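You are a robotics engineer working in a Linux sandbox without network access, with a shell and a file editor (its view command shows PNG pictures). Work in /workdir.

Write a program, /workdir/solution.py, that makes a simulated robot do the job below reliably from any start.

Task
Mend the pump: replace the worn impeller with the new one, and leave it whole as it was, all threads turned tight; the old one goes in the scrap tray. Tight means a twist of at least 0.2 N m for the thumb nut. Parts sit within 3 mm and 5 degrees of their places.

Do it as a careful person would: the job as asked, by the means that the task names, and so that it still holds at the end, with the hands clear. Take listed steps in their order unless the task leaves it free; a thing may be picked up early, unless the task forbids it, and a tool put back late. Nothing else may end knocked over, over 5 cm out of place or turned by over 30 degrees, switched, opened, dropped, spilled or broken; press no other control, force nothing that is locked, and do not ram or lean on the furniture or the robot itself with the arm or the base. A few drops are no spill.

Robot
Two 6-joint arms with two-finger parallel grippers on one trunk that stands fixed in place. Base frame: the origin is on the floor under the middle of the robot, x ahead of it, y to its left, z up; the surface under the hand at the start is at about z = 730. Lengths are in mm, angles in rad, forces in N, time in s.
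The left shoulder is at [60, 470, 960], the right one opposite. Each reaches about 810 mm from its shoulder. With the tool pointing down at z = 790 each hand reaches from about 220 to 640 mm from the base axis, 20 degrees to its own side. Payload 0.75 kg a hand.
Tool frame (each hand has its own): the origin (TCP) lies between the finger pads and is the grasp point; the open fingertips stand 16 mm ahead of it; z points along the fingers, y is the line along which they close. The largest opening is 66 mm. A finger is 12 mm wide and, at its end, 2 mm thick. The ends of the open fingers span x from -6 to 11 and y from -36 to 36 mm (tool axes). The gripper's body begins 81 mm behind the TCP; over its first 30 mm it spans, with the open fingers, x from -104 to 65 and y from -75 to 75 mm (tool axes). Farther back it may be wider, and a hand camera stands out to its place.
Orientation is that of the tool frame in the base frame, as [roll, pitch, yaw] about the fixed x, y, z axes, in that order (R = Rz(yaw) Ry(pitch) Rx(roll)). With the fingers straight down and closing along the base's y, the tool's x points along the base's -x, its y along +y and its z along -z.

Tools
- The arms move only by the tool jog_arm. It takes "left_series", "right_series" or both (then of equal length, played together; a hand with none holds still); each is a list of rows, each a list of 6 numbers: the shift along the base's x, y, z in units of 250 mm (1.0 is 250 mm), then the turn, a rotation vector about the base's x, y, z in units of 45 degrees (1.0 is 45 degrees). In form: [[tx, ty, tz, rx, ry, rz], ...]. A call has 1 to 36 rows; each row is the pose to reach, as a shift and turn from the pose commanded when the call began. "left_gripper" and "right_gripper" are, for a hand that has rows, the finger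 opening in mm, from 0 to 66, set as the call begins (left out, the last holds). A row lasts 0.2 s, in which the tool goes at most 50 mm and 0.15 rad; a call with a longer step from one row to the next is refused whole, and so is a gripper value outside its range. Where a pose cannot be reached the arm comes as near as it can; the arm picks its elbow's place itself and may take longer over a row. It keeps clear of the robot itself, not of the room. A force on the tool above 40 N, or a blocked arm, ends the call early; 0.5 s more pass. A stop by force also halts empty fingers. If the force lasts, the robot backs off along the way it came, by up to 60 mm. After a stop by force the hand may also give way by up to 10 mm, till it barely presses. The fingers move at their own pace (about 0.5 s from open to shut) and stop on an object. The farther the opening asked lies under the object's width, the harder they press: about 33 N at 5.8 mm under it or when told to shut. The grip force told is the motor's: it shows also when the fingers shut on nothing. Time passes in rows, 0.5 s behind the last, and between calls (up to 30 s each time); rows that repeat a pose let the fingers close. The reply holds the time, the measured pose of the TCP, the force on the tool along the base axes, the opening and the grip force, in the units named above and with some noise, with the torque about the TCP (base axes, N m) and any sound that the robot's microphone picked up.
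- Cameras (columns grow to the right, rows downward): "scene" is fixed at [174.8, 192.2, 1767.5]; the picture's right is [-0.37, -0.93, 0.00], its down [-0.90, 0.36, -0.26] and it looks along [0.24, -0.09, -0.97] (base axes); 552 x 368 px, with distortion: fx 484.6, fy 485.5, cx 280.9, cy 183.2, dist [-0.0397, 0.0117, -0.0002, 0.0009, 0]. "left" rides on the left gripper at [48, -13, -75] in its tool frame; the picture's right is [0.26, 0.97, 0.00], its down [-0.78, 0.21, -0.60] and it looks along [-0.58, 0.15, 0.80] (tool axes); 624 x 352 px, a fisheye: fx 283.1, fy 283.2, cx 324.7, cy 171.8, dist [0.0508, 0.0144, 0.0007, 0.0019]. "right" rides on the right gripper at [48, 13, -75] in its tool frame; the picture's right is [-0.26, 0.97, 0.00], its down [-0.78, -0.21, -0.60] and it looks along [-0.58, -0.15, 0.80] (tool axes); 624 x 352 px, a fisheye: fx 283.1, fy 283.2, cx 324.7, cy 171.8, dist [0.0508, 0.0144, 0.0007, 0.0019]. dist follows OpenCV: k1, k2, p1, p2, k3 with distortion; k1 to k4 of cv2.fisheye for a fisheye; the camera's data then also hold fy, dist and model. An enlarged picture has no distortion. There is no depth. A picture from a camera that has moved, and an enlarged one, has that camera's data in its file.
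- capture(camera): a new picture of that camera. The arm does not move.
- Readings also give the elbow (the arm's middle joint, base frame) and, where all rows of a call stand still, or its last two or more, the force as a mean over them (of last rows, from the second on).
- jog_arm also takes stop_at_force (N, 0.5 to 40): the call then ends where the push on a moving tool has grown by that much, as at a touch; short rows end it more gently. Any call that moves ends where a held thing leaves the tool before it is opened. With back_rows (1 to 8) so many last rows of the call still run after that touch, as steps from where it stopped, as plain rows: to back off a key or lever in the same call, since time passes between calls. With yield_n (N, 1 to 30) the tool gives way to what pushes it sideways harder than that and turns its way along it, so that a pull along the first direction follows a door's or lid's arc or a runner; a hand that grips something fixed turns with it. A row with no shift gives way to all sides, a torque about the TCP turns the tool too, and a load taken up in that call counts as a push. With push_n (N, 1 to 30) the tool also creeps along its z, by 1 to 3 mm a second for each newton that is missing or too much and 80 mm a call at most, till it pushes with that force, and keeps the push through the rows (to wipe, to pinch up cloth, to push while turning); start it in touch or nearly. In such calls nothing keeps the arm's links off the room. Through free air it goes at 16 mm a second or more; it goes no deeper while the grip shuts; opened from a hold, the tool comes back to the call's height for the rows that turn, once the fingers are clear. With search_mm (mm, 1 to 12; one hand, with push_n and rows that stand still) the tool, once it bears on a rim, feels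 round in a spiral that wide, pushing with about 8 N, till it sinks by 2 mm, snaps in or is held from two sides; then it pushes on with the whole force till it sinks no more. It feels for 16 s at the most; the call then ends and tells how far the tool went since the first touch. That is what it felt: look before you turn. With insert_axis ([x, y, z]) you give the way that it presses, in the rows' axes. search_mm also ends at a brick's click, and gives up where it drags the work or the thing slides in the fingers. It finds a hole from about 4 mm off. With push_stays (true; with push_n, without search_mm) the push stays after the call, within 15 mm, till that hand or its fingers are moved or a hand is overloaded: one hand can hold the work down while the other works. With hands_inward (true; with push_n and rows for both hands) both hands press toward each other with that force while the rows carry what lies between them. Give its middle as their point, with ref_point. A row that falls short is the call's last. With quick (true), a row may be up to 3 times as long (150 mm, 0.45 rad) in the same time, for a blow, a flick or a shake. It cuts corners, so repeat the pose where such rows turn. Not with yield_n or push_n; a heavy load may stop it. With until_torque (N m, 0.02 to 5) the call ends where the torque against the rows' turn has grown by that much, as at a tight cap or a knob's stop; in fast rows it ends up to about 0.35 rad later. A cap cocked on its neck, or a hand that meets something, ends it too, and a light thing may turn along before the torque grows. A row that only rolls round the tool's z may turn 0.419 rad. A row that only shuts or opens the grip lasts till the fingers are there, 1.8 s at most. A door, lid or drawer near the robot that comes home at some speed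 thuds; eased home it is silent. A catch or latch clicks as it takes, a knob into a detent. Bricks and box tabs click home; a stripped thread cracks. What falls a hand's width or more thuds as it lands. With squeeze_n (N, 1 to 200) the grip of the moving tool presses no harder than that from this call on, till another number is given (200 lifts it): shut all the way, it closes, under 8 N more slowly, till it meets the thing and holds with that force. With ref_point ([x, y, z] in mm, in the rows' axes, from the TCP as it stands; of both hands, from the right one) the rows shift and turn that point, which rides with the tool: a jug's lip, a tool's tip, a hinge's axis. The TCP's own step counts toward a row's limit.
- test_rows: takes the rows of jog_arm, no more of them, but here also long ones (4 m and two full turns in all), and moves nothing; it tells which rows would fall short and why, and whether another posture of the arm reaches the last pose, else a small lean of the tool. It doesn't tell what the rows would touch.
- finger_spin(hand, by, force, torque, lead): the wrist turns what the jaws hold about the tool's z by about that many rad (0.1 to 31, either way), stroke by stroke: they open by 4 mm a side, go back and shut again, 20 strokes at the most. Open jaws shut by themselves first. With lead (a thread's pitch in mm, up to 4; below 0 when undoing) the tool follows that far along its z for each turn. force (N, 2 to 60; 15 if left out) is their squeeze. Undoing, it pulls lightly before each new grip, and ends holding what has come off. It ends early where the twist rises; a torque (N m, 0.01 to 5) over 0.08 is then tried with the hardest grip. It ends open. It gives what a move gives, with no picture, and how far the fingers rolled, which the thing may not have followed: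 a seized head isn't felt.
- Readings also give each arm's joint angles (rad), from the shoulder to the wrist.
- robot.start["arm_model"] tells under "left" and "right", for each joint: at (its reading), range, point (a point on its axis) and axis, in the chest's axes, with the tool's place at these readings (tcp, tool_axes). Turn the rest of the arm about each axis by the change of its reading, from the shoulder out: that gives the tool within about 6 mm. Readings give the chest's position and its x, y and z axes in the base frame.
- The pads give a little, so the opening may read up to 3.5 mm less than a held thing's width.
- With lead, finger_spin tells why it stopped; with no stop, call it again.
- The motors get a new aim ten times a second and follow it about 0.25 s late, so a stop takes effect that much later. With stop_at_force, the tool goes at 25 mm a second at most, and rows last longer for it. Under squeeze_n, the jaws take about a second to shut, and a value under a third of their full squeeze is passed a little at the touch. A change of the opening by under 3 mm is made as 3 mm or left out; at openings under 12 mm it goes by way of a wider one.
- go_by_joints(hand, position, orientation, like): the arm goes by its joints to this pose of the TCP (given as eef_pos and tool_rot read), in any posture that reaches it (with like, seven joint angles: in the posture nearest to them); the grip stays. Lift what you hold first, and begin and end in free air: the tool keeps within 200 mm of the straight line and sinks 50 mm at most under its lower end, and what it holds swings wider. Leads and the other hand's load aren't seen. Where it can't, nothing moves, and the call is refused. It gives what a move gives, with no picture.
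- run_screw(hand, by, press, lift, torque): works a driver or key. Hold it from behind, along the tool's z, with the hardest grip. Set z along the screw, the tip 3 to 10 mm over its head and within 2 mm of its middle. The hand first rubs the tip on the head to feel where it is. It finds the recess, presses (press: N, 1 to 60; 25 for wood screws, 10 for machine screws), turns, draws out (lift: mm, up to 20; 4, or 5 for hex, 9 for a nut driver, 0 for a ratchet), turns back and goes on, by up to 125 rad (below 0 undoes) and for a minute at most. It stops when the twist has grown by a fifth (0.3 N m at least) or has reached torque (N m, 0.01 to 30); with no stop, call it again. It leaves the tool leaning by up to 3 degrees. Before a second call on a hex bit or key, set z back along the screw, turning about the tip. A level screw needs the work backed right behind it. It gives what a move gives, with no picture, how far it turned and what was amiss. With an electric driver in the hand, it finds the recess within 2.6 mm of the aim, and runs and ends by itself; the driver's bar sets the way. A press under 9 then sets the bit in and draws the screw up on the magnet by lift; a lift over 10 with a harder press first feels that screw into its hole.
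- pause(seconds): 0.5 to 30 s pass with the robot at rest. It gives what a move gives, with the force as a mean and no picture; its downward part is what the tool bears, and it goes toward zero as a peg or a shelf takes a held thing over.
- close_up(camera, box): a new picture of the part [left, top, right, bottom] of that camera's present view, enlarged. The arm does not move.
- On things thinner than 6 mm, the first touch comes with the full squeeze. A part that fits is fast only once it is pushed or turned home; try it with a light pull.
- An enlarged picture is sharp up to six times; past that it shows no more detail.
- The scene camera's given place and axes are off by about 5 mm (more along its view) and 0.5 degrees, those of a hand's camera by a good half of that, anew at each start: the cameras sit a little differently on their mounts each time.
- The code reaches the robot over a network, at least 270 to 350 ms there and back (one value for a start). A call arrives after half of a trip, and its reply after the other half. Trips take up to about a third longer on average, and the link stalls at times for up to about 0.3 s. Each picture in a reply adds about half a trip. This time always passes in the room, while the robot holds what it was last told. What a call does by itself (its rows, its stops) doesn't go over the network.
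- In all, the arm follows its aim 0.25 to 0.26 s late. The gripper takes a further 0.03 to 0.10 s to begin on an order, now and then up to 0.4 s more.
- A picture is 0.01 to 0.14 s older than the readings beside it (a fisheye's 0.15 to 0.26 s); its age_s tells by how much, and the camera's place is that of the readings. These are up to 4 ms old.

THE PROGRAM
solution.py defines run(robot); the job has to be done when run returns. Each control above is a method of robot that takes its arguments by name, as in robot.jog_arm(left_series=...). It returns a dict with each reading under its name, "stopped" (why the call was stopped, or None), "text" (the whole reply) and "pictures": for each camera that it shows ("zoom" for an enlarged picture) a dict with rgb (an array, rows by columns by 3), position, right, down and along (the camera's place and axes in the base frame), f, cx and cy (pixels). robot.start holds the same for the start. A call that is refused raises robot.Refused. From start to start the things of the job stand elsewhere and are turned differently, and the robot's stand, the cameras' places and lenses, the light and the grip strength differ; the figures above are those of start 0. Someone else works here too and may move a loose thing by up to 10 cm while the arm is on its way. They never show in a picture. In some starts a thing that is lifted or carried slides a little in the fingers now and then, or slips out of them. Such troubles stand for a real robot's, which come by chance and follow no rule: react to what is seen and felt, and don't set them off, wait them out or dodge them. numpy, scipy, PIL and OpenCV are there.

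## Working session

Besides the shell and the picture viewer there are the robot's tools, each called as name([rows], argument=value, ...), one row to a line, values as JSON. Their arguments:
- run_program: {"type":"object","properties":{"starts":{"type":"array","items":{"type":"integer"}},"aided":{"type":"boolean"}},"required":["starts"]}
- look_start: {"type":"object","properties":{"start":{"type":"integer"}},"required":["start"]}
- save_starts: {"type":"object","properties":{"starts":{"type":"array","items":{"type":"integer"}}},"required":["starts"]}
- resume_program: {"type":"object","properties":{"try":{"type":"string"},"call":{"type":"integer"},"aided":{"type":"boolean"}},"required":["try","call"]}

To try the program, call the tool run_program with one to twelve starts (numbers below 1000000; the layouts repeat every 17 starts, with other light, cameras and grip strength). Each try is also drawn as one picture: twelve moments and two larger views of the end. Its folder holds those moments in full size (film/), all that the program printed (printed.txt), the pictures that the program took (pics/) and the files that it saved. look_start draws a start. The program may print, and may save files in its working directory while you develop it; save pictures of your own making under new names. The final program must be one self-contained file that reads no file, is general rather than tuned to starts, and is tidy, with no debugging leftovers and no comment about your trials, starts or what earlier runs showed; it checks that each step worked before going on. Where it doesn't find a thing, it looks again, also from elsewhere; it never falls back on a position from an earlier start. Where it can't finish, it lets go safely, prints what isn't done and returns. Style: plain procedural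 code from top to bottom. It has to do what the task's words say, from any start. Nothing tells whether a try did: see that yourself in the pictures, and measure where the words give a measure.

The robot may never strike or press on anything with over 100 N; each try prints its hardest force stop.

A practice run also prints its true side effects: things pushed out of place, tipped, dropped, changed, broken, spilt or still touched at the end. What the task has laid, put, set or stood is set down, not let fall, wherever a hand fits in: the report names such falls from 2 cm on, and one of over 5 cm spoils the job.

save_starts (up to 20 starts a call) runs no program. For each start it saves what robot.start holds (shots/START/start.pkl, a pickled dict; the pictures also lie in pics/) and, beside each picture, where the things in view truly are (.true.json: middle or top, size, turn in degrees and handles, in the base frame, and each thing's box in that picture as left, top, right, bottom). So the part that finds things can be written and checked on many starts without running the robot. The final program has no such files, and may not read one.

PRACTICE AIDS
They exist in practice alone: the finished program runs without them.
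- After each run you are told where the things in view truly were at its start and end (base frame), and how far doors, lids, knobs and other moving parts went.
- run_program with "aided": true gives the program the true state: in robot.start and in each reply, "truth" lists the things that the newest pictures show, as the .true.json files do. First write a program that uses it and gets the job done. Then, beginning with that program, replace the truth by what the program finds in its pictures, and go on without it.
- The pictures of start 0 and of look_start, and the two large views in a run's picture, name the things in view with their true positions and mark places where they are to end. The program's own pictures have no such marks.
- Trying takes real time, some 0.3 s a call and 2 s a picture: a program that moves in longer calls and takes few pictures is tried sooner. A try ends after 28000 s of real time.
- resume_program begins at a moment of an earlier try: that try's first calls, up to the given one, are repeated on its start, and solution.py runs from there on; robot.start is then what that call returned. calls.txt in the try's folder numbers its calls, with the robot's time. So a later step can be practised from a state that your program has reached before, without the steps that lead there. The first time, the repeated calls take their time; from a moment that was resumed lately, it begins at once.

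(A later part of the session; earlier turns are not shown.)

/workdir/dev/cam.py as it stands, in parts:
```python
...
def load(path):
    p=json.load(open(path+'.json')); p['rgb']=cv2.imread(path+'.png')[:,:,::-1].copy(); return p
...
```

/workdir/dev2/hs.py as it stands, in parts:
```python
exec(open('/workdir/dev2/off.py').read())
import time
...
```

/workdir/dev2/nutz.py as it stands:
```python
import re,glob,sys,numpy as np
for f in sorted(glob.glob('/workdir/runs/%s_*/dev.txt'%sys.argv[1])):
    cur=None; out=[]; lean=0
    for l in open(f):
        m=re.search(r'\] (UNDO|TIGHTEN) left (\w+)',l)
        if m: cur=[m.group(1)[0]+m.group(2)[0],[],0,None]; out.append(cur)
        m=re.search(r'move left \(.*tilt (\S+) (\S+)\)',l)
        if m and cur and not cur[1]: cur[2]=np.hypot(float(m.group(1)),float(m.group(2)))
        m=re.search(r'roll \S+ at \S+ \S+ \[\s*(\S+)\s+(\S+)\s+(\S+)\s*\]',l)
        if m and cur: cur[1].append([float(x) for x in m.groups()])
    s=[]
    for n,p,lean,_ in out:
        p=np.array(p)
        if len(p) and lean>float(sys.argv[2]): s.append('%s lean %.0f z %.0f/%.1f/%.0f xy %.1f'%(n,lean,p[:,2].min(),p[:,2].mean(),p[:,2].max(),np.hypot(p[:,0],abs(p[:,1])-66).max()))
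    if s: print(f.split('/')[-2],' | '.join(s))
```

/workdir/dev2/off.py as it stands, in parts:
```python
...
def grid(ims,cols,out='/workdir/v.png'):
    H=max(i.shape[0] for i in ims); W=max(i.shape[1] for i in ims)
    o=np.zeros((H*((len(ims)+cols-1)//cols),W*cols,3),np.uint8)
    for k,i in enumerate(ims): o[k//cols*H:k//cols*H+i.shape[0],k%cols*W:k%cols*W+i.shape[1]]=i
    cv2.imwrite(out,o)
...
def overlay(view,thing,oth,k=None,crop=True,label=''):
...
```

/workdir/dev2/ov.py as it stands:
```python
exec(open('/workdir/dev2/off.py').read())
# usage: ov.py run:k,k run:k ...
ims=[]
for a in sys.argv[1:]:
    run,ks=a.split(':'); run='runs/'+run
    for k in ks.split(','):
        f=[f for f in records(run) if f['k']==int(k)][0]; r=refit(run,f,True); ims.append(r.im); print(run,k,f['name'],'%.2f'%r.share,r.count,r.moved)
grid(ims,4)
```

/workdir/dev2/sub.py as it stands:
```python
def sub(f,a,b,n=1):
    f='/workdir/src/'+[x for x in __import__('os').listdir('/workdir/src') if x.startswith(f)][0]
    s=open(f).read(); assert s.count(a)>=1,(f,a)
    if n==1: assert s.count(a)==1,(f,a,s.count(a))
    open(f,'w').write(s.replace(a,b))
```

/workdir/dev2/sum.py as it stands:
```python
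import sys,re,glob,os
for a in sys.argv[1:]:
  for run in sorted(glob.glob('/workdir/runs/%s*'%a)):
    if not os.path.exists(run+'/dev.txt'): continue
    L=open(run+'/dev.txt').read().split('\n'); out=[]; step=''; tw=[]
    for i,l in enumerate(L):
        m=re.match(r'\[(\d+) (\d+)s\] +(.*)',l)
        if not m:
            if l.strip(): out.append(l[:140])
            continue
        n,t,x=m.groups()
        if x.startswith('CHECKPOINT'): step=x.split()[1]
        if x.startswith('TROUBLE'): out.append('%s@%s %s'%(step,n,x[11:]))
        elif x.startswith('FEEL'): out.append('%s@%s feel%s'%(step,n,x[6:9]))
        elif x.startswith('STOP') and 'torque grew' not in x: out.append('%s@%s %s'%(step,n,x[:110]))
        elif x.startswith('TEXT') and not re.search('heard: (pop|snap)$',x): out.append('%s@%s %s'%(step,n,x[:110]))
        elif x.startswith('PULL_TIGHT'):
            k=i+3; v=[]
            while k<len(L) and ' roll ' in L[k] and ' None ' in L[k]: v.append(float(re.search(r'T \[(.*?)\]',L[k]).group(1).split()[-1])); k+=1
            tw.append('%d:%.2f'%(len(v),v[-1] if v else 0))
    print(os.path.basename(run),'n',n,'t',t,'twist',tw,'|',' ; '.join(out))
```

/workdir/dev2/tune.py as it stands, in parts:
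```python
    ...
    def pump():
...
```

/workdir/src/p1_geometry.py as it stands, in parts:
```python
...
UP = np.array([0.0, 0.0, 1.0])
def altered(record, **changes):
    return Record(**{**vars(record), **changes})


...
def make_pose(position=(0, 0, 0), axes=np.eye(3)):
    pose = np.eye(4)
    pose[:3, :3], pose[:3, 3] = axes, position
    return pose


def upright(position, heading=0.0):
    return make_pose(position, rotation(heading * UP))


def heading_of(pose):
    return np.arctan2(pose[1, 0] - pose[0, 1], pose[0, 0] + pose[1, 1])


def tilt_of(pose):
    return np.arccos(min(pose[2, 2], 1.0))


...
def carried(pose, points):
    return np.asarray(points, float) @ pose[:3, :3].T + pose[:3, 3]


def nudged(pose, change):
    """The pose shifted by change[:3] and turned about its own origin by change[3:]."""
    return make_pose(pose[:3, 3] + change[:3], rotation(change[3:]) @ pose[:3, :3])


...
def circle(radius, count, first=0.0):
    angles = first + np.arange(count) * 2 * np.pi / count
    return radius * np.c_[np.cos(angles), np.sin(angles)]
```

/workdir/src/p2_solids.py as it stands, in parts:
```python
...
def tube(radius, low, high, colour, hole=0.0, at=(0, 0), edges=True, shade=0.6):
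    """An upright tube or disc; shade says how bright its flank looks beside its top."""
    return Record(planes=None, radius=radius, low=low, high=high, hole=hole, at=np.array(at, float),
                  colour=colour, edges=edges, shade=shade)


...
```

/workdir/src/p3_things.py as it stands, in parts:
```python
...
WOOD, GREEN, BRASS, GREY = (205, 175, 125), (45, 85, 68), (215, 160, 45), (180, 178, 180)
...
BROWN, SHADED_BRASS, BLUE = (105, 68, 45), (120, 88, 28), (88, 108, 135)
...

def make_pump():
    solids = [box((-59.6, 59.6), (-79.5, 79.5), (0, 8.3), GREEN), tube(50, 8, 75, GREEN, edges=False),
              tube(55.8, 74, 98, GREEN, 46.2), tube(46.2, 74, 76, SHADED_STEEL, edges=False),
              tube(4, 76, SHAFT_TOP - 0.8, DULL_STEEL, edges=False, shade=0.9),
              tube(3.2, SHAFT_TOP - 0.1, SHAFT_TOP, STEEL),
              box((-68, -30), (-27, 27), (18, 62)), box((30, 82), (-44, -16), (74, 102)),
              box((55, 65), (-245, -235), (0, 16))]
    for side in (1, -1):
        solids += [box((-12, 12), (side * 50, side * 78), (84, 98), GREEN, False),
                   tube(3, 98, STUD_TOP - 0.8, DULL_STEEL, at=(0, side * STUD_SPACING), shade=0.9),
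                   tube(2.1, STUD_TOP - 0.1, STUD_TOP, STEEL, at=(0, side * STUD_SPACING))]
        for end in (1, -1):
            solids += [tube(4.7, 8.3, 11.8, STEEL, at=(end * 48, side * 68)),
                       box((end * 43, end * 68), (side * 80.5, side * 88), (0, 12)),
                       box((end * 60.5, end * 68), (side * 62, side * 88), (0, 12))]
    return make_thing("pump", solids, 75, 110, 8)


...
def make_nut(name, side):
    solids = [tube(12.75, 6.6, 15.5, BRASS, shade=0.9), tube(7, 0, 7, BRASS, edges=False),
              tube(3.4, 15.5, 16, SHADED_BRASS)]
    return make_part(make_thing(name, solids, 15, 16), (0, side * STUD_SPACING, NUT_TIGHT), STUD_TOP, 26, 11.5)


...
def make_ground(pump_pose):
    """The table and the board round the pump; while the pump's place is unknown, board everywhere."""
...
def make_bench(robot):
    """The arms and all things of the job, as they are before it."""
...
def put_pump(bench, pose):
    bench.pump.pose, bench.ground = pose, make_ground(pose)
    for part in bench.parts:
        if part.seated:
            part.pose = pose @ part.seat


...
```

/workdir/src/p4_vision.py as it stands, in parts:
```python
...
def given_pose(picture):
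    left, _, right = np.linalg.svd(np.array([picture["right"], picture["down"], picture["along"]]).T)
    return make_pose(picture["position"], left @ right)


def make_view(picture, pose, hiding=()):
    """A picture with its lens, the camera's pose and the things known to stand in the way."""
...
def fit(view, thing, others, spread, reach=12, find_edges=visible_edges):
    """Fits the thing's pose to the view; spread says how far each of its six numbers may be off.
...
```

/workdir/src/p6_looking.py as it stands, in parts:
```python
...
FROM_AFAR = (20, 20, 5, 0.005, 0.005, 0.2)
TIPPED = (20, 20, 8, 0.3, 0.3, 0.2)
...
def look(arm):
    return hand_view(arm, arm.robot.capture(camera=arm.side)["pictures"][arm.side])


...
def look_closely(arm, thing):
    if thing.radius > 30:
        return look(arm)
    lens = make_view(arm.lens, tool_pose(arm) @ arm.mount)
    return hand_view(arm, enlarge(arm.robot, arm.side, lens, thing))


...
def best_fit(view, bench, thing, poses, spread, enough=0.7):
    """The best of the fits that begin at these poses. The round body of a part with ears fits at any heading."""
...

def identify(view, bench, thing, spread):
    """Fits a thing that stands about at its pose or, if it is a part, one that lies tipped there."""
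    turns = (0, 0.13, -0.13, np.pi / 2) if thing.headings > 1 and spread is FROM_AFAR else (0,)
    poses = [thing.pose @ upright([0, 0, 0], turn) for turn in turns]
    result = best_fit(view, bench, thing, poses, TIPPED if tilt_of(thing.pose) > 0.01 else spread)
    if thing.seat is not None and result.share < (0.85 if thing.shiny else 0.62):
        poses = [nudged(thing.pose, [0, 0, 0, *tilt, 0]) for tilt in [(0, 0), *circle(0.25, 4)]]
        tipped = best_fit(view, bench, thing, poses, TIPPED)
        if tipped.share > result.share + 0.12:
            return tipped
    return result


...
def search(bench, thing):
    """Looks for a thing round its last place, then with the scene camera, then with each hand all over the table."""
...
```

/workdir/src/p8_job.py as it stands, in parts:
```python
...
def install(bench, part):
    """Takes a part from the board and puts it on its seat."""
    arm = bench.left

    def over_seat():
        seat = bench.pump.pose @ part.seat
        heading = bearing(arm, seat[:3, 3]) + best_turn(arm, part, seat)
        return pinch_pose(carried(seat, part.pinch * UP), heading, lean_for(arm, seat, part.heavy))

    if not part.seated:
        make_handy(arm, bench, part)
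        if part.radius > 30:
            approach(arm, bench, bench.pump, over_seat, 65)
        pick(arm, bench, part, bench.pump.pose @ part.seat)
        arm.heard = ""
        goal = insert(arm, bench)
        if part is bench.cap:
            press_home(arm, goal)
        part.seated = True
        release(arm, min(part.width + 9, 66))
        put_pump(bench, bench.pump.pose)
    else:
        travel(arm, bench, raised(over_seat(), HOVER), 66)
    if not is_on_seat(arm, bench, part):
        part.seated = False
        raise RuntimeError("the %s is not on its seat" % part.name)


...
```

```bash
cd /workdir && python3 dev2/sum.py 045; python3 dev2/nutz.py 045 3; grep -n "CHECKPOINT 04" runs/045_start1010/dev.txt; awk '/CHECKPOINT 04/,/CHECKPOINT 05/' runs/045_start1010/dev.txt | cut -c1-210 | head -60
```

```text
045_start1010 n 532 t 1149 twist [] | 04@209 STOP stopped in row 11 (left hand): the held thing left the tool; the commanded pose is now the measured one ; 04@209 TEXT stopped in row 11 (left hand): the held thing left the tool; the commanded pose is now the measured one ; 04@210 pick the cover slipped out of the fingers ; 04@332 search the cover is not to be found ; 05@336 pick the hub cap is not where it was ; 05@382 search the pump is not to be found ; 05@386 pick the hub cap is not where it was ; 05@432 search the pump is not to be found ; 05@436 pick the hub cap is not where it was ; 05@482 search the pump is not to be found ; 05@486 pick the hub cap is not where it was ; 05@532 search the pump is not to be found
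045_start1010 Ur lean 12 z 129/133.2/140 xy 3.9
215:[200 454s] CHECKPOINT 04 call 200
[200 454s] CHECKPOINT 04 call 200
[200 454s] TAKE_OFF cover
[200 454s] PARK left cover
[200 454s] PICK left cover
[201 459s]     move left (397.5 385.5 924.0 | h -0.0 tilt 0.2 0.2) off [-1.38  1.12 -0.34 -0.06  0.11 -0.05] F [ 2.4  0.5 -0.6] T [0.   0.09 0.02] w 65.8 0
[202 463s]     move left (480.6 81.0 924.0 | h -0.2 tilt 5.4 -0.0) off [-0.26  0.83 -0.59  0.13  0.24 -0.01] F [-3.4  4.2 -2.1] T [-0.06 -0.06 -0.06] w 65.8 0
[203 465s]     move left (480.6 81.0 909.6 | h -0.2 tilt 5.4 -0.0) off [-2.1   1.47 -3.68  0.48  0.34  0.05] F [-1.   2.2 -1.8] T [-0.09 -0.06  0.  ] w 65.8 0
[204 465s]   fit 29 pump share 0.87 n 234 (481.5 81.2 742.3 | h -0.2 tilt -0.0 0.0) moved [-0.15  0.13  0.27 -0.02 -0.02  0.06] [(486.0, 80.0, 802.0, -90.0, 0)]
[205 468s]     move left (480.5 81.2 883.9 | h -0.2 tilt 5.4 -0.0) off [-0.36  0.09  0.78 -0.16  0.08 -0.03] F [ 2.4 -1.6  0.8] T [0.03 0.08 0.02] w 56.8 0
[206 470s]     move left (480.5 81.2 867.9 | h -0.2 tilt 5.4 -0.0) off [ 0.83 -0.28  0.99 -0.05 -0.04  0.  ] F [ 4.5 -4.6  0.8] T [0.1  0.07 0.03] w 56.8 0
[207 471s]     settle 1 off [0.33 0.11 1.09 0.19 0.06 0.02] trim [-0.39  0.32 -0.91  0.13  1.11 -0.94]
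[208 473s]     fingers 0 F [-4.3  4.6 -0.7] T [-0.1  -0.09 -0.02] w 43.5 34
[209 476s] STOP stopped in row 11 (left hand): the held thing left the tool; the commanded pose is now the measured one
[209 476s] TEXT stopped in row 11 (left hand): the held thing left the tool; the commanded pose is now the measured one
[210 478s] TROUBLE in pick the cover slipped out of the fingers
[210 478s] RECOVER
[211 479s]     fingers 32.0 F [ 5.9 -5.5  2. ] T [ 0.05  0.08 -0.01] w 32.0 0
[212 481s]     move left (481.6 79.9 924.0 | h -0.1 tilt 5.5 -0.1) off [ 0.54 -0.34  4.02 -0.12 -0.11  0.13] F [-1.2  0.3 -1.3] T [-0.08 -0.06 -0.02] w 32.0 0
[212 481s] SEARCH cover
[212 481s] SPOT_FROM_HAND left cover
[213 486s]     move left (437.7 121.8 964.0 | h -43.0 tilt 0.0 0.0) off [ 0.21  0.65 -1.26  0.21  0.25  0.05] F [ 0.2  0.1 -0.3] T [-0.01 -0.01 -0.01] w 66.0 0
[215 486s]   fit 30 cover share 0.07 n 3 (576.1 26.9 741.3 | h 15.0 tilt 0.0 0.0) moved [-6.3  12.43 -0.71 -0.    0.   -0.  ] [(479.0, 80.0, 852.0, -90.0, 0)]
[215 486s]   fit 31 cover share 0.13 n 6 (573.6 28.5 741.0 | h 27.1 tilt 0.0 -0.0) moved [-8.76 14.11 -1.    0.    0.    4.64] [(479.0, 80.0, 852.0, -90.0, 0)]
[215 486s]   fit 32 cover share 0.07 n 3 (570.3 26.5 740.8 | h 7.6 tilt 0.0 -0.0) moved [-12.08  12.03  -1.17   0.     0.     0.01] [(479.0, 80.0, 852.0, -90.0, 0)]
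[215 486s]   fit 33 cover share 0.07 n 3 (569.3 26.9 740.8 | h 105.0 tilt 0.0 -0.0) moved [-13.09  12.44  -1.2    0.     0.     0.  ] [(479.0, 80.0, 852.0, -90.0, 0)]
[215 486s]   fit 34 cover share 0.00 n 0 (582.4 14.4 742.0 | h 15.0 tilt 0.0 0.0) moved [0. 0. 0. 0. 0. 0.] [(479.0, 80.0, 852.0, -90.0, 0)]
[215 486s]   fit 35 cover share 0.11 n 4 (571.1 3.6 742.7 | h 15.0 tilt -2.9 -16.8) moved [-11.3  -10.85   0.72   2.78  -2.9   -0.33] [(479.0, 80.0, 852.0, -90.0, 0)]
[215 486s]   fit 36 cover share 0.00 n 0 (582.4 14.4 742.0 | h 15.0 tilt 14.2 -0.0) moved [0. 0. 0. 0. 0. 0.] [(479.0, 80.0, 852.0, -90.0, 0)]
[215 486s]   fit 37 cover share 0.12 n 6 (574.0 19.9 740.6 | h 13.2 tilt 4.6 17.0) moved [-8.31  5.45 -1.44 -3.    4.17 -2.33] [(479.0, 80.0, 852.0, -90.0, 0)]
[215 486s]   fit 38 cover share 0.21 n 7 (581.9 20.1 740.1 | h 24.2 tilt -9.0 -10.5) moved [-0.45  5.68 -1.89  8.61  4.39 10.29] [(479.0, 80.0, 852.0, -90.0, 0)]
[216 486s]   fit 39 cover share 0.12 n 5 (567.4 30.1 740.6 | h 32.1 tilt 0.0 -0.0) moved [-14.92  15.68  -1.37   0.     0.     2.07] [(479.0, 80.0, 852.0, -90.0, 0)]
[216 486s]   fit 40 cover share 0.22 n 8 (564.2 28.4 740.5 | h 37.0 tilt 0.0 -0.0) moved [-18.14  13.92  -1.46   0.     0.    -0.49] [(479.0, 80.0, 852.0, -90.0, 0)]
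[216 486s]   fit 41 cover share 0.13 n 6 (575.0 28.1 741.1 | h 25.7 tilt 0.0 -0.0) moved [-7.36 13.66 -0.87  0.    0.    3.12] [(479.0, 80.0, 852.0, -90.0, 0)]
[216 486s]   fit 42 cover share 0.07 n 3 (577.4 27.5 741.3 | h 122.7 tilt 0.0 -0.0) moved [-4.91 13.03 -0.69  0.    0.    2.75] [(479.0, 80.0, 852.0, -90.0, 0)]
[216 486s]   fit 43 cover share 0.23 n 6 (579.4 26.4 741.1 | h 27.0 tilt 3.9 -5.9) moved [-2.99 11.92 -0.94  5.84  4.06 -2.99] [(479.0, 80.0, 852.0, -90.0, 0)]
[216 486s]   fit 44 cover share 0.10 n 5 (577.9 -1.4 742.6 | h 30.5 tilt -2.9 -9.2) moved [ -4.5  -15.87   0.56  -5.1   -2.97   0.15] [(479.0, 80.0, 852.0, -90.0, 0)]
[216 486s]   fit 45 cover share 0.19 n 5 (576.3 13.9 741.3 | h 30.0 tilt 15.7 0.2) moved [-6.01 -0.55 -0.71 -0.22  1.53  0.02] [(479.0, 80.0, 852.0, -90.0, 0)]
[216 486s]   fit 46 cover share 0.11 n 5 (573.5 16.0 741.0 | h 27.0 tilt 3.0 4.6) moved [-8.81  1.52 -0.98  9.61  2.52 -3.3 ] [(479.0, 80.0, 852.0, -90.0, 0)]
[216 486s]   fit 47 cover share 0.14 n 3 (580.9 19.9 741.8 | h 26.2 tilt -14.0 -1.9) moved [-1.45  5.43 -0.21  2.81  0.27 -3.41] [(479.0, 80.0, 852.0, -90.0, 0)]
[217 486s]   fit 48 cover share 0.14 n 6 (570.7 29.6 741.3 | h 162.9 tilt 0.0 0.0) moved [-16.05  15.13  -0.68  -0.     0.    -2.1 ] [(479.0, 80.0, 852.0, -90.0, 0)]
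[217 486s]   fit 49 cover share 0.14 n 8 (573.4 36.3 741.2 | h 170.6 tilt -0.0 -0.0) moved [-13.38  21.91  -0.78   0.    -0.    -1.81] [(479.0, 80.0, 852.0, -90.0, 0)]
[217 486s]   fit 50 cover share 0.09 n 6 (583.3 33.9 741.0 | h 158.7 tilt -0.0 0.0) moved [-3.49 19.48 -1.02 -0.   -0.    1.15] [(479.0, 80.0, 852.0, -90.0, 0)]
[217 486s]   fit 51 cover share 0.38 n 5 (563.5 28.6 740.3 | h -104.9 tilt 0.0 -0.0) moved [-23.26  14.18  -1.74   0.     0.     0.11] [(479.0, 80.0, 852.0, -90.0, 0)]
[217 486s]   fit 52 cover share 0.00 n 0 (563.5 28.6 740.3 | h -120.9 tilt 0.0 -0.0) moved [0. 0. 0. 0. 0. 0.] [(479.0, 80.0, 852.0, -90.0, 0)]
[217 486s]   fit 53 cover share 0.10 n 8 (588.9 26.3 741.6 | h 164.8 tilt 2.6 -3.5) moved [ 2.14 11.83 -0.42  3.45  2.56 -0.23] [(479.0, 80.0, 852.0, -90.0, 0)]
[217 486s]   fit 54 cover share 0.19 n 10 (576.5 1.4 742.2 | h 166.1 tilt -2.9 -11.1) moved [-10.27 -13.05   0.16  -3.21  -3.12   0.69] [(479.0, 80.0, 852.0, -90.0, 0)]
[217 486s]   fit 55 cover share 0.08 n 8 (593.2 12.1 740.9 | h 167.8 tilt 17.3 0.6) moved [ 6.44 -2.34 -1.13  0.15  3.24  2.75] [(479.0, 80.0, 852.0, -90.0, 0)]
[217 486s]   fit 56 cover share 0.08 n 5 (582.5 12.2 741.2 | h 165.1 tilt 3.0 16.6) moved [-4.32 -2.26 -0.78 -2.58  3.06 -0.3 ] [(479.0, 80.0, 852.0, -90.0, 0)]
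[217 486s]   fit 57 cover share 0.11 n 6 (584.3 13.3 741.0 | h 167.1 tilt -12.0 -4.5) moved [-2.53 -1.11 -1.01  4.04  2.14  2.62] [(479.0, 80.0, 852.0, -90.0, 0)]
[218 486s]   fit 58 cover share 0.06 n 12 (479.3 288.2 839.1 | h -4.6 tilt -0.0 0.0) moved [-2.33 10.7  -0.93 -0.01 -0.   -4.59] [(479.0, 80.0, 852.0, -90.0, 0)]
[218 486s]   fit 59 cover share 0.01 n 2 (471.8 271.9 839.7 | h 7.4 tilt -0.0 -0.0) moved [-9.74 -5.66 -0.3   0.   -0.   -0.02] [(479.0, 80.0, 852.0, -90.0, 0)]
[218 486s]   fit 60 cover share 0.04 n 9 (482.2 286.9 840.2 | h -6.0 tilt -0.0 0.0) moved [ 0.58  9.34  0.21 -0.   -0.    1.48] [(479.0, 80.0, 852.0, -90.0, 0)]
[218 486s]   fit 61 cover share 0.07 n 10 (464.5 272.9 838.9 | h 89.6 tilt 0.0 0.0) moved [-17.06  -4.64  -1.1   -0.     0.01  -0.38] [(479.0, 80.0, 852.0, -90.0, 0)]
[218 486s]   fit 62 cover share 0.08 n 17 (482.7 286.8 839.7 | h -6.2 tilt -5.7 0.6) moved [ 1.1   9.28 -0.33 -0.25 -5.77 -6.24] [(479.0, 80.0, 852.0, -90.0, 0)]
[218 486s]   fit 63 cover share 0.05 n 9 (479.2 273.8 838.8 | h -1.8 tilt -2.5 -10.7) moved [-2.4  -3.7  -1.21 -3.47 -2.08 -2.04] [(479.0, 80.0, 852.0, -90.0, 0)]
[218 486s]   fit 64 cover share 0.05 n 10 (476.5 284.7 840.2 | h -2.8 tilt 15.4 0.5) moved [-5.07  7.21  0.22 -1.25  1.25 -2.66] [(479.0, 80.0, 852.0, -90.0, 0)]
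[218 486s]   fit 65 cover share 0.02 n 4 (476.7 280.3 839.9 | h -1.7 tilt -2.1 14.4) moved [-4.86  2.79 -0.08 -0.2  -2.52 -1.42] [(479.0, 80.0, 852.0, -90.0, 0)]
[218 486s]   fit 66 cover share 0.04 n 8 (478.9 271.5 839.4 | h 1.5 tilt -14.3 -1.9) moved [-2.7  -5.98 -0.61  1.55 -0.13  1.64] [(479.0, 80.0, 852.0, -90.0, 0)]
[219 486s]   fit 67 cover share 0.01 n 2 (481.0 265.7 839.7 | h 30.0 tilt -0.0 -0.0) moved [ -0.54 -11.79  -0.28   0.    -0.     0.  ] [(479.0, 80.0, 852.0, -90.0, 0)]
[219 486s]   fit 68 cover share 0.03 n 6 (485.9 264.5 840.2 | h 38.2 tilt -0.0 -0.0) moved [  4.27 -13.05   0.16   0.    -0.     0.71] [(479.0, 80.0, 852.0, -90.0, 0)]
```

View /workdir/runs/045_start1010/film.png

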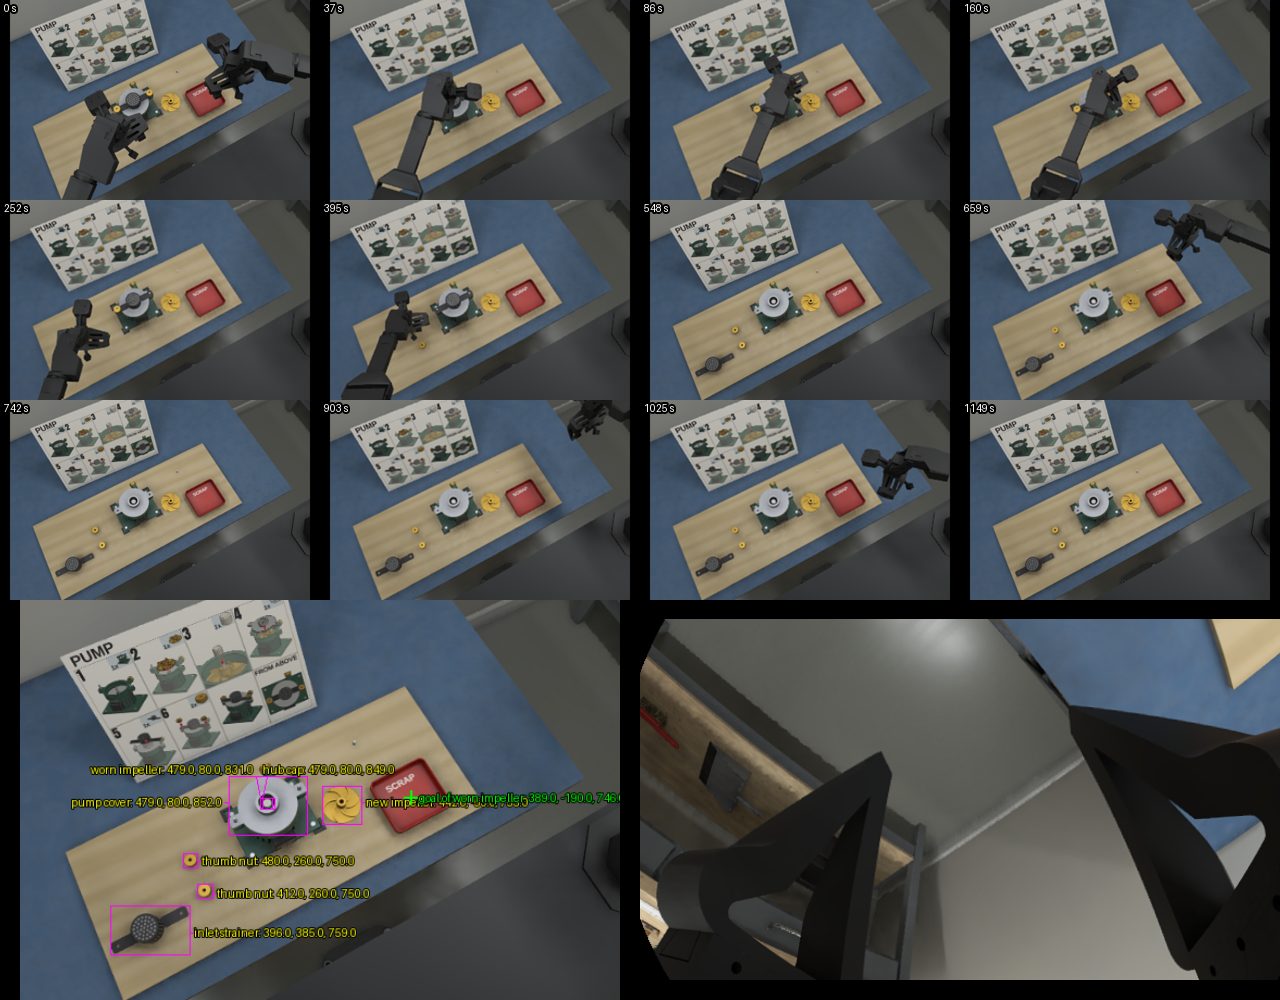

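```bash
cd /workdir && cat > dev2/shares.py <<'E'
import re,glob,sys,numpy as np,collections
D=collections.defaultdict(list)
for f in sorted(sum([glob.glob('/workdir/runs/%s_*/dev.txt'%a) for a in sys.argv[1:]],[])):
    L=open(f).read().split('\n'); prev=''
    for l in L:
        m=re.search(r'\[(\d+) .*fit (\d+) (.*) share (\S+) n (\d+) \(\S+ \S+ (\S+) ',l)
        if m and ' move ' in prev and float(m.group(6))<750: D[m.group(3).replace('left ','').replace('right ','')].append((float(m.group(4)),int(m.group(5)),f.split('/')[-2][:3]+f.split('/')[-2][9:]+':'+m.group(2)))
        prev=l
for k,v in D.items():
    v.sort(); s=np.array([x[0] for x in v]); print(k,len(v),np.percentile(s,[5,10,25,50]),v[:9])
E
python3 dev2/shares.py 032 033 038 041 043; cat runs/042_start1006/pics/463_zoom.json; ls runs/042_start1006/pics/*zoom.png | tail -40 | xargs -n1 basename | tr '\n' ' '
```

```text
pump 1274 [0.6  0.65 0.72 0.78] [(0.0, 0, '03227:90'), (0.0, 0, '033104:82'), (0.0, 0, '038104:120'), (0.0, 0, '041129:79'), (0.1, 2, '038104:102'), (0.18, 117, '03227:4'), (0.24, 157, '03215:4'), (0.25, 162, '033100:6'), (0.25, 165, '03214:4')]
thumb nut 197 [0.95  0.966 0.99  1.   ] [(0.0, 0, '033105:118'), (0.0, 0, '038121:95'), (0.06, 5, '0431010:15'), (0.07, 5, '033109:101'), (0.07, 5, '033109:137'), (0.07, 5, '033109:161'), (0.14, 10, '033105:25'), (0.53, 40, '041105:133'), (0.93, 71, '041105:138')]
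strainer 98 [0.83 0.84 0.85 0.86] [(0.0, 0, '03219:96'), (0.82, 235, '03219:31'), (0.82, 236, '033111:84'), (0.83, 241, '033111:29'), (0.83, 242, '038100:30'), (0.83, 242, '038115:29'), (0.83, 244, '041127:27'), (0.83, 245, '0431010:108'), (0.84, 238, '038107:96')]
cover 112 [0.77  0.821 0.88  0.9  ] [(0.07, 13, '038105:93'), (0.64, 103, '038104:89'), (0.72, 118, '038105:83'), (0.76, 123, '038104:91'), (0.77, 117, '038105:91'), (0.77, 121, '038104:109'), (0.77, 121, '038105:85'), (0.77, 124, '038104:101'), (0.77, 125, '038104:99')]
hub cap 99 [0.949 0.96  0.98  0.99 ] [(0.09, 10, '033100:85'), (0.91, 101, '03219:41'), (0.93, 102, '03219:81'), (0.94, 103, '033109:68'), (0.94, 104, '033100:91'), (0.95, 104, '038109:68'), (0.95, 105, '033100:92'), (0.95, 105, '033100:94'), (0.95, 105, '041109:38')]
worn impeller 149 [0.7   0.758 0.83  0.91 ] [(0.0, 0, '041105:65'), (0.01, 2, '03227:51'), (0.03, 5, '038115:52'), (0.64, 93, '033111:56'), (0.65, 97, '041121:64'), (0.65, 98, '038121:60'), (0.68, 98, '0431006:67'), (0.7, 93, '03219:67'), (0.7, 103, '03215:56')]
scrap tray 150 [0.6145 0.63   0.7    0.74  ] [(0.54, 112, '033111:57'), (0.57, 117, '033111:51'), (0.58, 110, '041105:72'), (0.58, 114, '038105:51'), (0.6, 64, '038116:57'), (0.6, 109, '03237:53'), (0.6, 116, '041105:86'), (0.61, 120, '041105:64'), (0.62, 40, '033105:71')]
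new impeller 152 [0.4655 0.651  0.7    0.75  ] [(0.02, 3, '033106:55'), (0.03, 3, '038116:67'), (0.05, 9, '03213:85'), (0.05, 9, '033100:69'), (0.39, 48, '033104:62'), (0.42, 53, '038121:62'), (0.44, 55, '041121:66'), (0.46, 57, '03219:69'), (0.47, 60, '038104:63')]
{"position": [345.4, 216.1, 874.9], "right": [-0.7713, 0.6361, -0.0237], "down": [0.473, 0.5977, 0.6474], "along": [0.4259, 0.488, -0.7618], "f": 741.3, "cx": 295.9, "cy": 528.8, "age_s": 0.218}012_zoom.png 088_zoom.png 140_zoom.png 149_zoom.png 214_zoom.png 222_zoom.png 350_zoom.png 360_zoom.png 375_zoom.png 440_zoom.png 453_zoom.png 463_zoom.png 465_zoom.png 477_zoom.png 486_zoom.png 489_zoom.png 497_zoom.png 506_zoom.png 508_zoom.png 519_zoom.png 532_zoom.png 535_zoom.png 539_zoom.png 540_zoom.png 541_zoom.png 542_zoom.png 543_zoom.png 544_zoom.png 547_zoom.png 550_zoom.png 556_zoom.png 559_zoom.png 563_zoom.png 569_zoom.png 572_zoom.png 575_zoom.png 582_zoom.png 589_zoom.png 592_zoom.png 595_zoom.png 
```

```bash
cd /workdir && for x in 033_start104:62 038_start121:62 041_start121:66 032_start19:69 038_start104:63; do r=${x%:*}; k=${x#*:}; grep -B2 -A8 "fit $k " runs/$r/dev.txt | cut -c1-150; echo; done 2>/dev/null | grep -v "move left\|move right" | head -60; python3 dev2/ov.py 033_start104:62 038_start121:62 041_start121:66 032_start19:69 038_start104:63
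```

```text
[235 559s]   fit 62 new impeller share 0.39 n 48 (630.9 -197.7 742.2 | h -4.8 tilt -0.0 -0.0) moved [ 2.72  2.46  0.23  0.   -0.    0.3 ] [(617.0, -19
[235 559s]   fit 63 new impeller share 0.83 n 101 (628.4 -198.6 746.2 | h -5.1 tilt 0.4 -0.1) moved [0.28 1.6  4.21 0.14 0.37 0.01] [(617.0, -195.0, 7
[241 570s]     settle 4 off [ 0.78  0.75  1.26  0.42 -0.67 -0.04] trim [ 0.09  2.81 -0.27  0.88 -2.36 -0.05]
[242 572s]     fingers 0 F [ 1.4  1.3 -0.7] T [-0.02 -0.11  0.  ] w 18.2 33

[279 615s]   fit 62 new impeller share 0.42 n 53 (622.9 -201.8 742.3 | h -0.3 tilt -0.0 -0.0) moved [ 2.35 -0.24  0.26  0.   -0.   -0.28] [(617.0, -19
[279 615s]   fit 63 new impeller share 0.79 n 99 (621.0 -202.2 745.4 | h 0.0 tilt 0.2 -0.2) moved [ 0.39 -0.66  3.43  0.2   0.15  0.02] [(617.0, -195.
[283 623s]     settle 2 off [ 0.22  0.51 -0.18 -0.19 -0.04 -0.12] trim [ 1.11  2.02 -1.52  1.2   0.18  0.36]
[284 625s]     fingers 0 F [ 2.   0.4 -0.1] T [ 0.12 -0.13  0.  ] w 18.1 33

[265 598s]   fit 66 new impeller share 0.44 n 55 (622.3 -202.0 742.3 | h 0.6 tilt -0.0 0.0) moved [ 1.78 -0.41  0.28 -0.   -0.01  0.63] [(617.0, -195.
[265 598s]   fit 67 new impeller share 0.75 n 92 (619.9 -202.4 745.9 | h -0.0 tilt 0.3 -0.1) moved [-0.66 -0.82  3.86  0.11  0.33 -0.01] [(617.0, -195
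[271 609s]     settle 4 off [ 0.62  1.87  0.95  0.14 -0.29  0.17] trim [ 0.05  1.12  2.34 -0.15 -4.09 -0.38]
[272 611s]     fingers 0 F [ 2.7  0.5 -0.3] T [-0.09  0.06 -0.04] w 18.1 33

[238 573s]   fit 69 new impeller share 0.46 n 57 (627.2 -200.0 742.1 | h 0.3 tilt -0.0 -0.0) moved [ 3.9  -0.63  0.1   0.   -0.   -0.08] [(617.0, -195
[238 573s]   fit 70 new impeller share 0.76 n 93 (624.8 -200.8 745.9 | h 0.2 tilt 0.2 0.2) moved [ 1.53 -1.37  3.91 -0.19  0.24 -0.18] [(617.0, -195.0
[244 584s]     settle 4 off [ 0.43 -0.11 -0.46  0.11 -0.05 -0.17] trim [ 0.42  1.96 -0.78 -0.36 -1.26  1.05]
[245 586s]     fingers 0 F [-3.6 -2.1  0. ] T [ 0.11 -0.12  0.04] w 18.3 33

[252 580s]   fit 63 new impeller share 0.47 n 60 (631.5 -196.4 742.2 | h 1.1 tilt -0.0 -0.0) moved [ 2.61  4.33  0.25  0.   -0.01  0.43] [(617.0, -195
[252 580s]   fit 64 new impeller share 0.82 n 104 (629.2 -197.2 745.9 | h 0.7 tilt 0.3 0.1) moved [ 0.28  3.47  3.85 -0.05  0.33 -0.01] [(617.0, -195.
[255 586s]     settle 1 off [-0.2  -0.34 -0.63 -0.16 -0.01  0.06] trim [-0.97  2.09 -1.64  1.83 -0.5  -1.17]
[256 588s]     fingers 0 F [4.5 2.4 0.6] T [-0.15  0.11 -0.04] w 18.2 33

runs/033_start104 62 new impeller 0.39 48 [ 2.72  2.46  0.23  0.   -0.    0.3 ]
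runs/038_start121 62 new impeller 0.42 53 [ 2.35 -0.24  0.26  0.   -0.   -0.28]
runs/041_start121 66 new impeller 0.44 55 [ 1.78 -0.41  0.28 -0.   -0.01  0.63]
runs/032_start19 69 new impeller 0.37 46 [ 3.83 -0.67  0.09  0.   -0.    0.05]
runs/038_start104 63 new impeller 0.47 60 [ 2.61  4.33  0.25  0.   -0.01  0.43]
```

View /workdir/v.png

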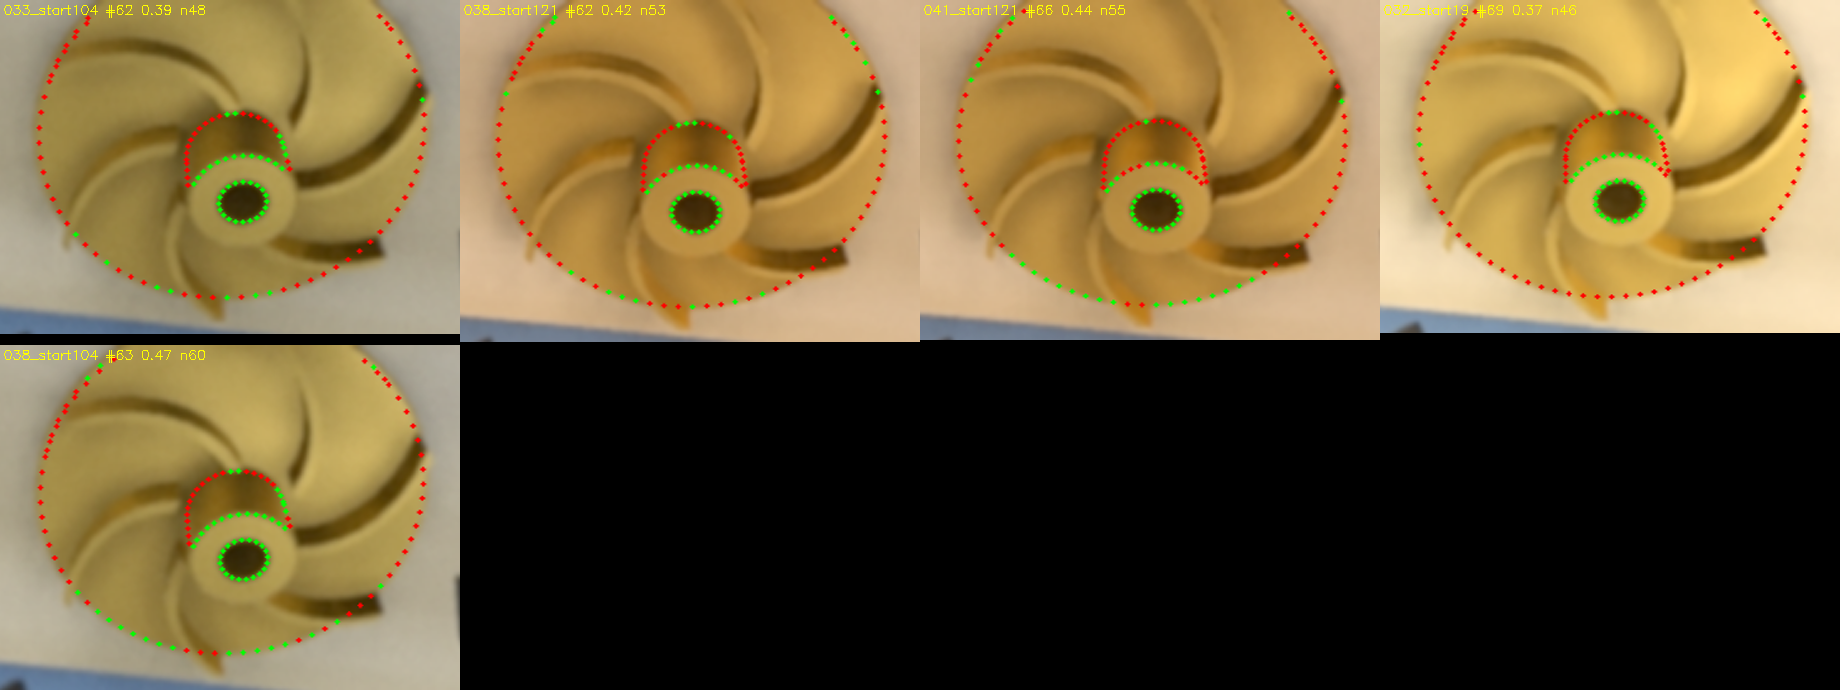

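```bash
cd /workdir && cp -r src src_old7 && python3 - <<'E'
exec(open('dev2/sub.py').read())
sub('p3','''    solids = [tube(12.75, 6.6, 15.5, BRASS, shade=0.9), tube(7, 0, 7, BRASS, edges=False),
              tube(3.4, 15.5, 16, SHADED_BRASS)]
''','''    solids = [tube(12.75, 6.6, 15.5, BRASS, shade=0.9), tube(7, 0, 6.6, BRASS),
              tube(3.4, 15.5, 16, SHADED_BRASS), tube(3.4, -0.1, 0, SHADED_BRASS)]
''')
sub('p3','''def make_pump():''','''def is_small(thing):
    return thing.radius < 30


def middle_of(part):
    return carried(part.pose, part.face / 2 * UP)


def make_pump():''')
sub('p6','''    if thing.radius > 30:
        return look(arm)''','''    if not is_small(thing):
        return look(arm)''')
sub('p8','''        if part.radius > 30:''','''        if not is_small(part):''')
sub('p6','''def identify(view, bench, thing, spread):
    """Fits a thing that stands about at its pose or, if it is a part, one that lies tipped there."""
''','''def fallen_poses(part):
    """How a part may lie at its place: tipped any way or, if it is small, on its head or side."""
    tilts = [(0, 0), *circle(0.25, 4)] + is_small(part) * [(np.pi, 0), *circle(np.pi / 2, 10)]
    standing = upright(middle_of(part), heading_of(part.pose))
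    return [nudged(standing, [0, 0, 0, *tilt, 0]) @ make_pose(-part.face / 2 * UP) for tilt in tilts]


def identify(view, bench, thing, spread):
    """Fits a thing that stands about at its pose or, if it is a part, one that has fallen there."""
''')
sub('p6','''    if thing.seat is not None and result.share < (0.85 if thing.shiny else 0.62):
        poses = [nudged(thing.pose, [0, 0, 0, *tilt, 0]) for tilt in [(0, 0), *circle(0.25, 4)]]
        tipped = best_fit(view, bench, thing, poses, TIPPED)
        if tipped.share > result.share + 0.12:
            return tipped
    return result
''','''    enough = 0.86 if is_small(thing) else 0.66
    if thing.seat is not None and result.share < enough:
        fallen = best_fit(view, bench, thing, fallen_poses(thing), TIPPED, enough + 0.04)
        if fallen.share > result.share + 0.12:
            return fallen
    return result
''')
E
cat > dev2/t16.py <<'E'
exec(open('/workdir/dev2/off.py').read())
ims=[]
b=make_bench(_R); put_pump(b,upright([480,80,742.])); 
for p in b.parts: p.seated=False
nut=b.nuts[0]
for n,z in [(463,742),(465,742),(508,742),(506,742),(440,752),(539,750),(486,862),(140,742)]:
    f='runs/042_start1006/pics/%03d_zoom'%n
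    p=json.load(open(f+'.json')); p['rgb']=cv2.imread(f+'.png')[:,:,::-1].copy()
    v=make_view(p,given_pose(p))
    im=p['rgb'].astype(float); m=cv2.GaussianBlur(((im[...,0]-im[...,2])/(im.sum(-1)+30)>0.27).astype(np.float32),(0,0),15)
    r,c=np.unravel_index(m.argmax(),m.shape)
    ray=v.pose[:3,:3]@np.r_[(np.array([c,r])-v.middle)/v.focal,1]; pt=v.pose[:3,3]+ray*(z+10-v.pose[2,3])/ray[2]
    t=altered(nut,pose=upright([*pt[:2],z])); b.pump.pose=None; b.ground=make_ground(None)
    r0=best_fit(v,b,t,[t.pose],FROM_AFAR); r=identify(v,b,t,FROM_AFAR)
    alls=[fit(v,altered(t,pose=q),[b.ground],TIPPED) for q in fallen_poses(t)]
    print(n,'upright %.2f'%r0.share,'best %.2f n%d tilt %.0f'%(r.share,r.count,np.degrees(tilt_of(r.pose))),middle_of(altered(t,pose=r.pose)),' '.join('%.2f/%.0f'%(a.share,np.degrees(tilt_of(a.pose))) for a in alls))
    ims.append(overlay(v,altered(t,pose=r.pose),[b.ground],label=str(n)))
grid(ims,4)
E
python3 dev2/t16.py
```

```text
463 upright 0.83 best 0.83 n64 tilt 0 [379.69 257.64 747.96] 0.79/7 0.64/21 0.84/13 0.84/13 0.65/20 0.81/177 0.28/81 0.36/91 0.53/93 0.48/93 0.48/97 0.45/97 0.48/84 0.42/91 0.32/89 0.34/95
465 upright 0.82 best 0.82 n62 tilt 0 [379.98 258.   747.9 ] 0.82/6 0.66/20 0.84/13 0.81/13 0.64/19 0.79/177 0.26/86 0.40/93 0.55/93 0.41/96 0.45/94 0.40/95 0.50/88 0.38/93 0.31/87 0.31/95
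508 upright 0.25 best 0.25 n13 tilt 0 [449.51  14.44 749.68] 0.24/2 0.22/14 0.19/16 0.18/15 0.14/15 0.12/180 0.33/84 0.23/76 0.10/89 0.13/88 0.05/91 0.10/90 0.17/91 0.11/88 0.13/89 0.02/90
506 upright 0.23 best 0.47 n50 tilt 23 [439.86 -97.14 755.2 ] 0.26/9 0.47/23 0.26/18 0.25/11 0.26/11 0.21/168 0.09/90 0.21/86 0.10/86 0.11/88 0.13/94 0.09/86 0.28/92 0.28/84 0.25/91 0.12/85
440 upright 0.53 best 0.83 n63 tilt 21 [418.3  218.6  752.71] 0.67/4 0.70/11 0.51/26 0.83/21 0.73/2 0.72/178 0.37/85 0.22/84 0.41/88 0.27/87 0.19/97 0.43/90 0.35/96 0.47/87 0.43/81 0.43/81
539 upright 0.09 best 0.28 n14 tilt 93 [454.56  11.39 757.93] 0.07/0 0.05/14 0.13/14 0.04/13 0.11/13 0.05/179 0.16/84 0.03/91 0.06/94 0.11/94 0.13/91 0.21/89 0.17/81 0.14/79 0.11/87 0.10/90
486 upright 0.00 best 0.36 n5 tilt 89 [471.19  79.75 870.25] 0.23/3 0.66/17 0.30/19 0.28/10 0.38/26 0.79/179 0.31/89 0.38/94 0.28/94 0.30/93 0.26/89 0.22/90 0.25/89 0.27/90 0.18/90 0.28/89
140 upright 0.32 best 0.32 n25 tilt 0 [494.74 305.12 749.94] 0.31/4 0.30/2 0.29/8 0.32/9 0.29/15 0.26/175 0.30/101 0.29/97 0.23/84 0.24/91 0.36/87 0.29/80 0.29/94 0.27/88 0.26/86 0.34/87
```

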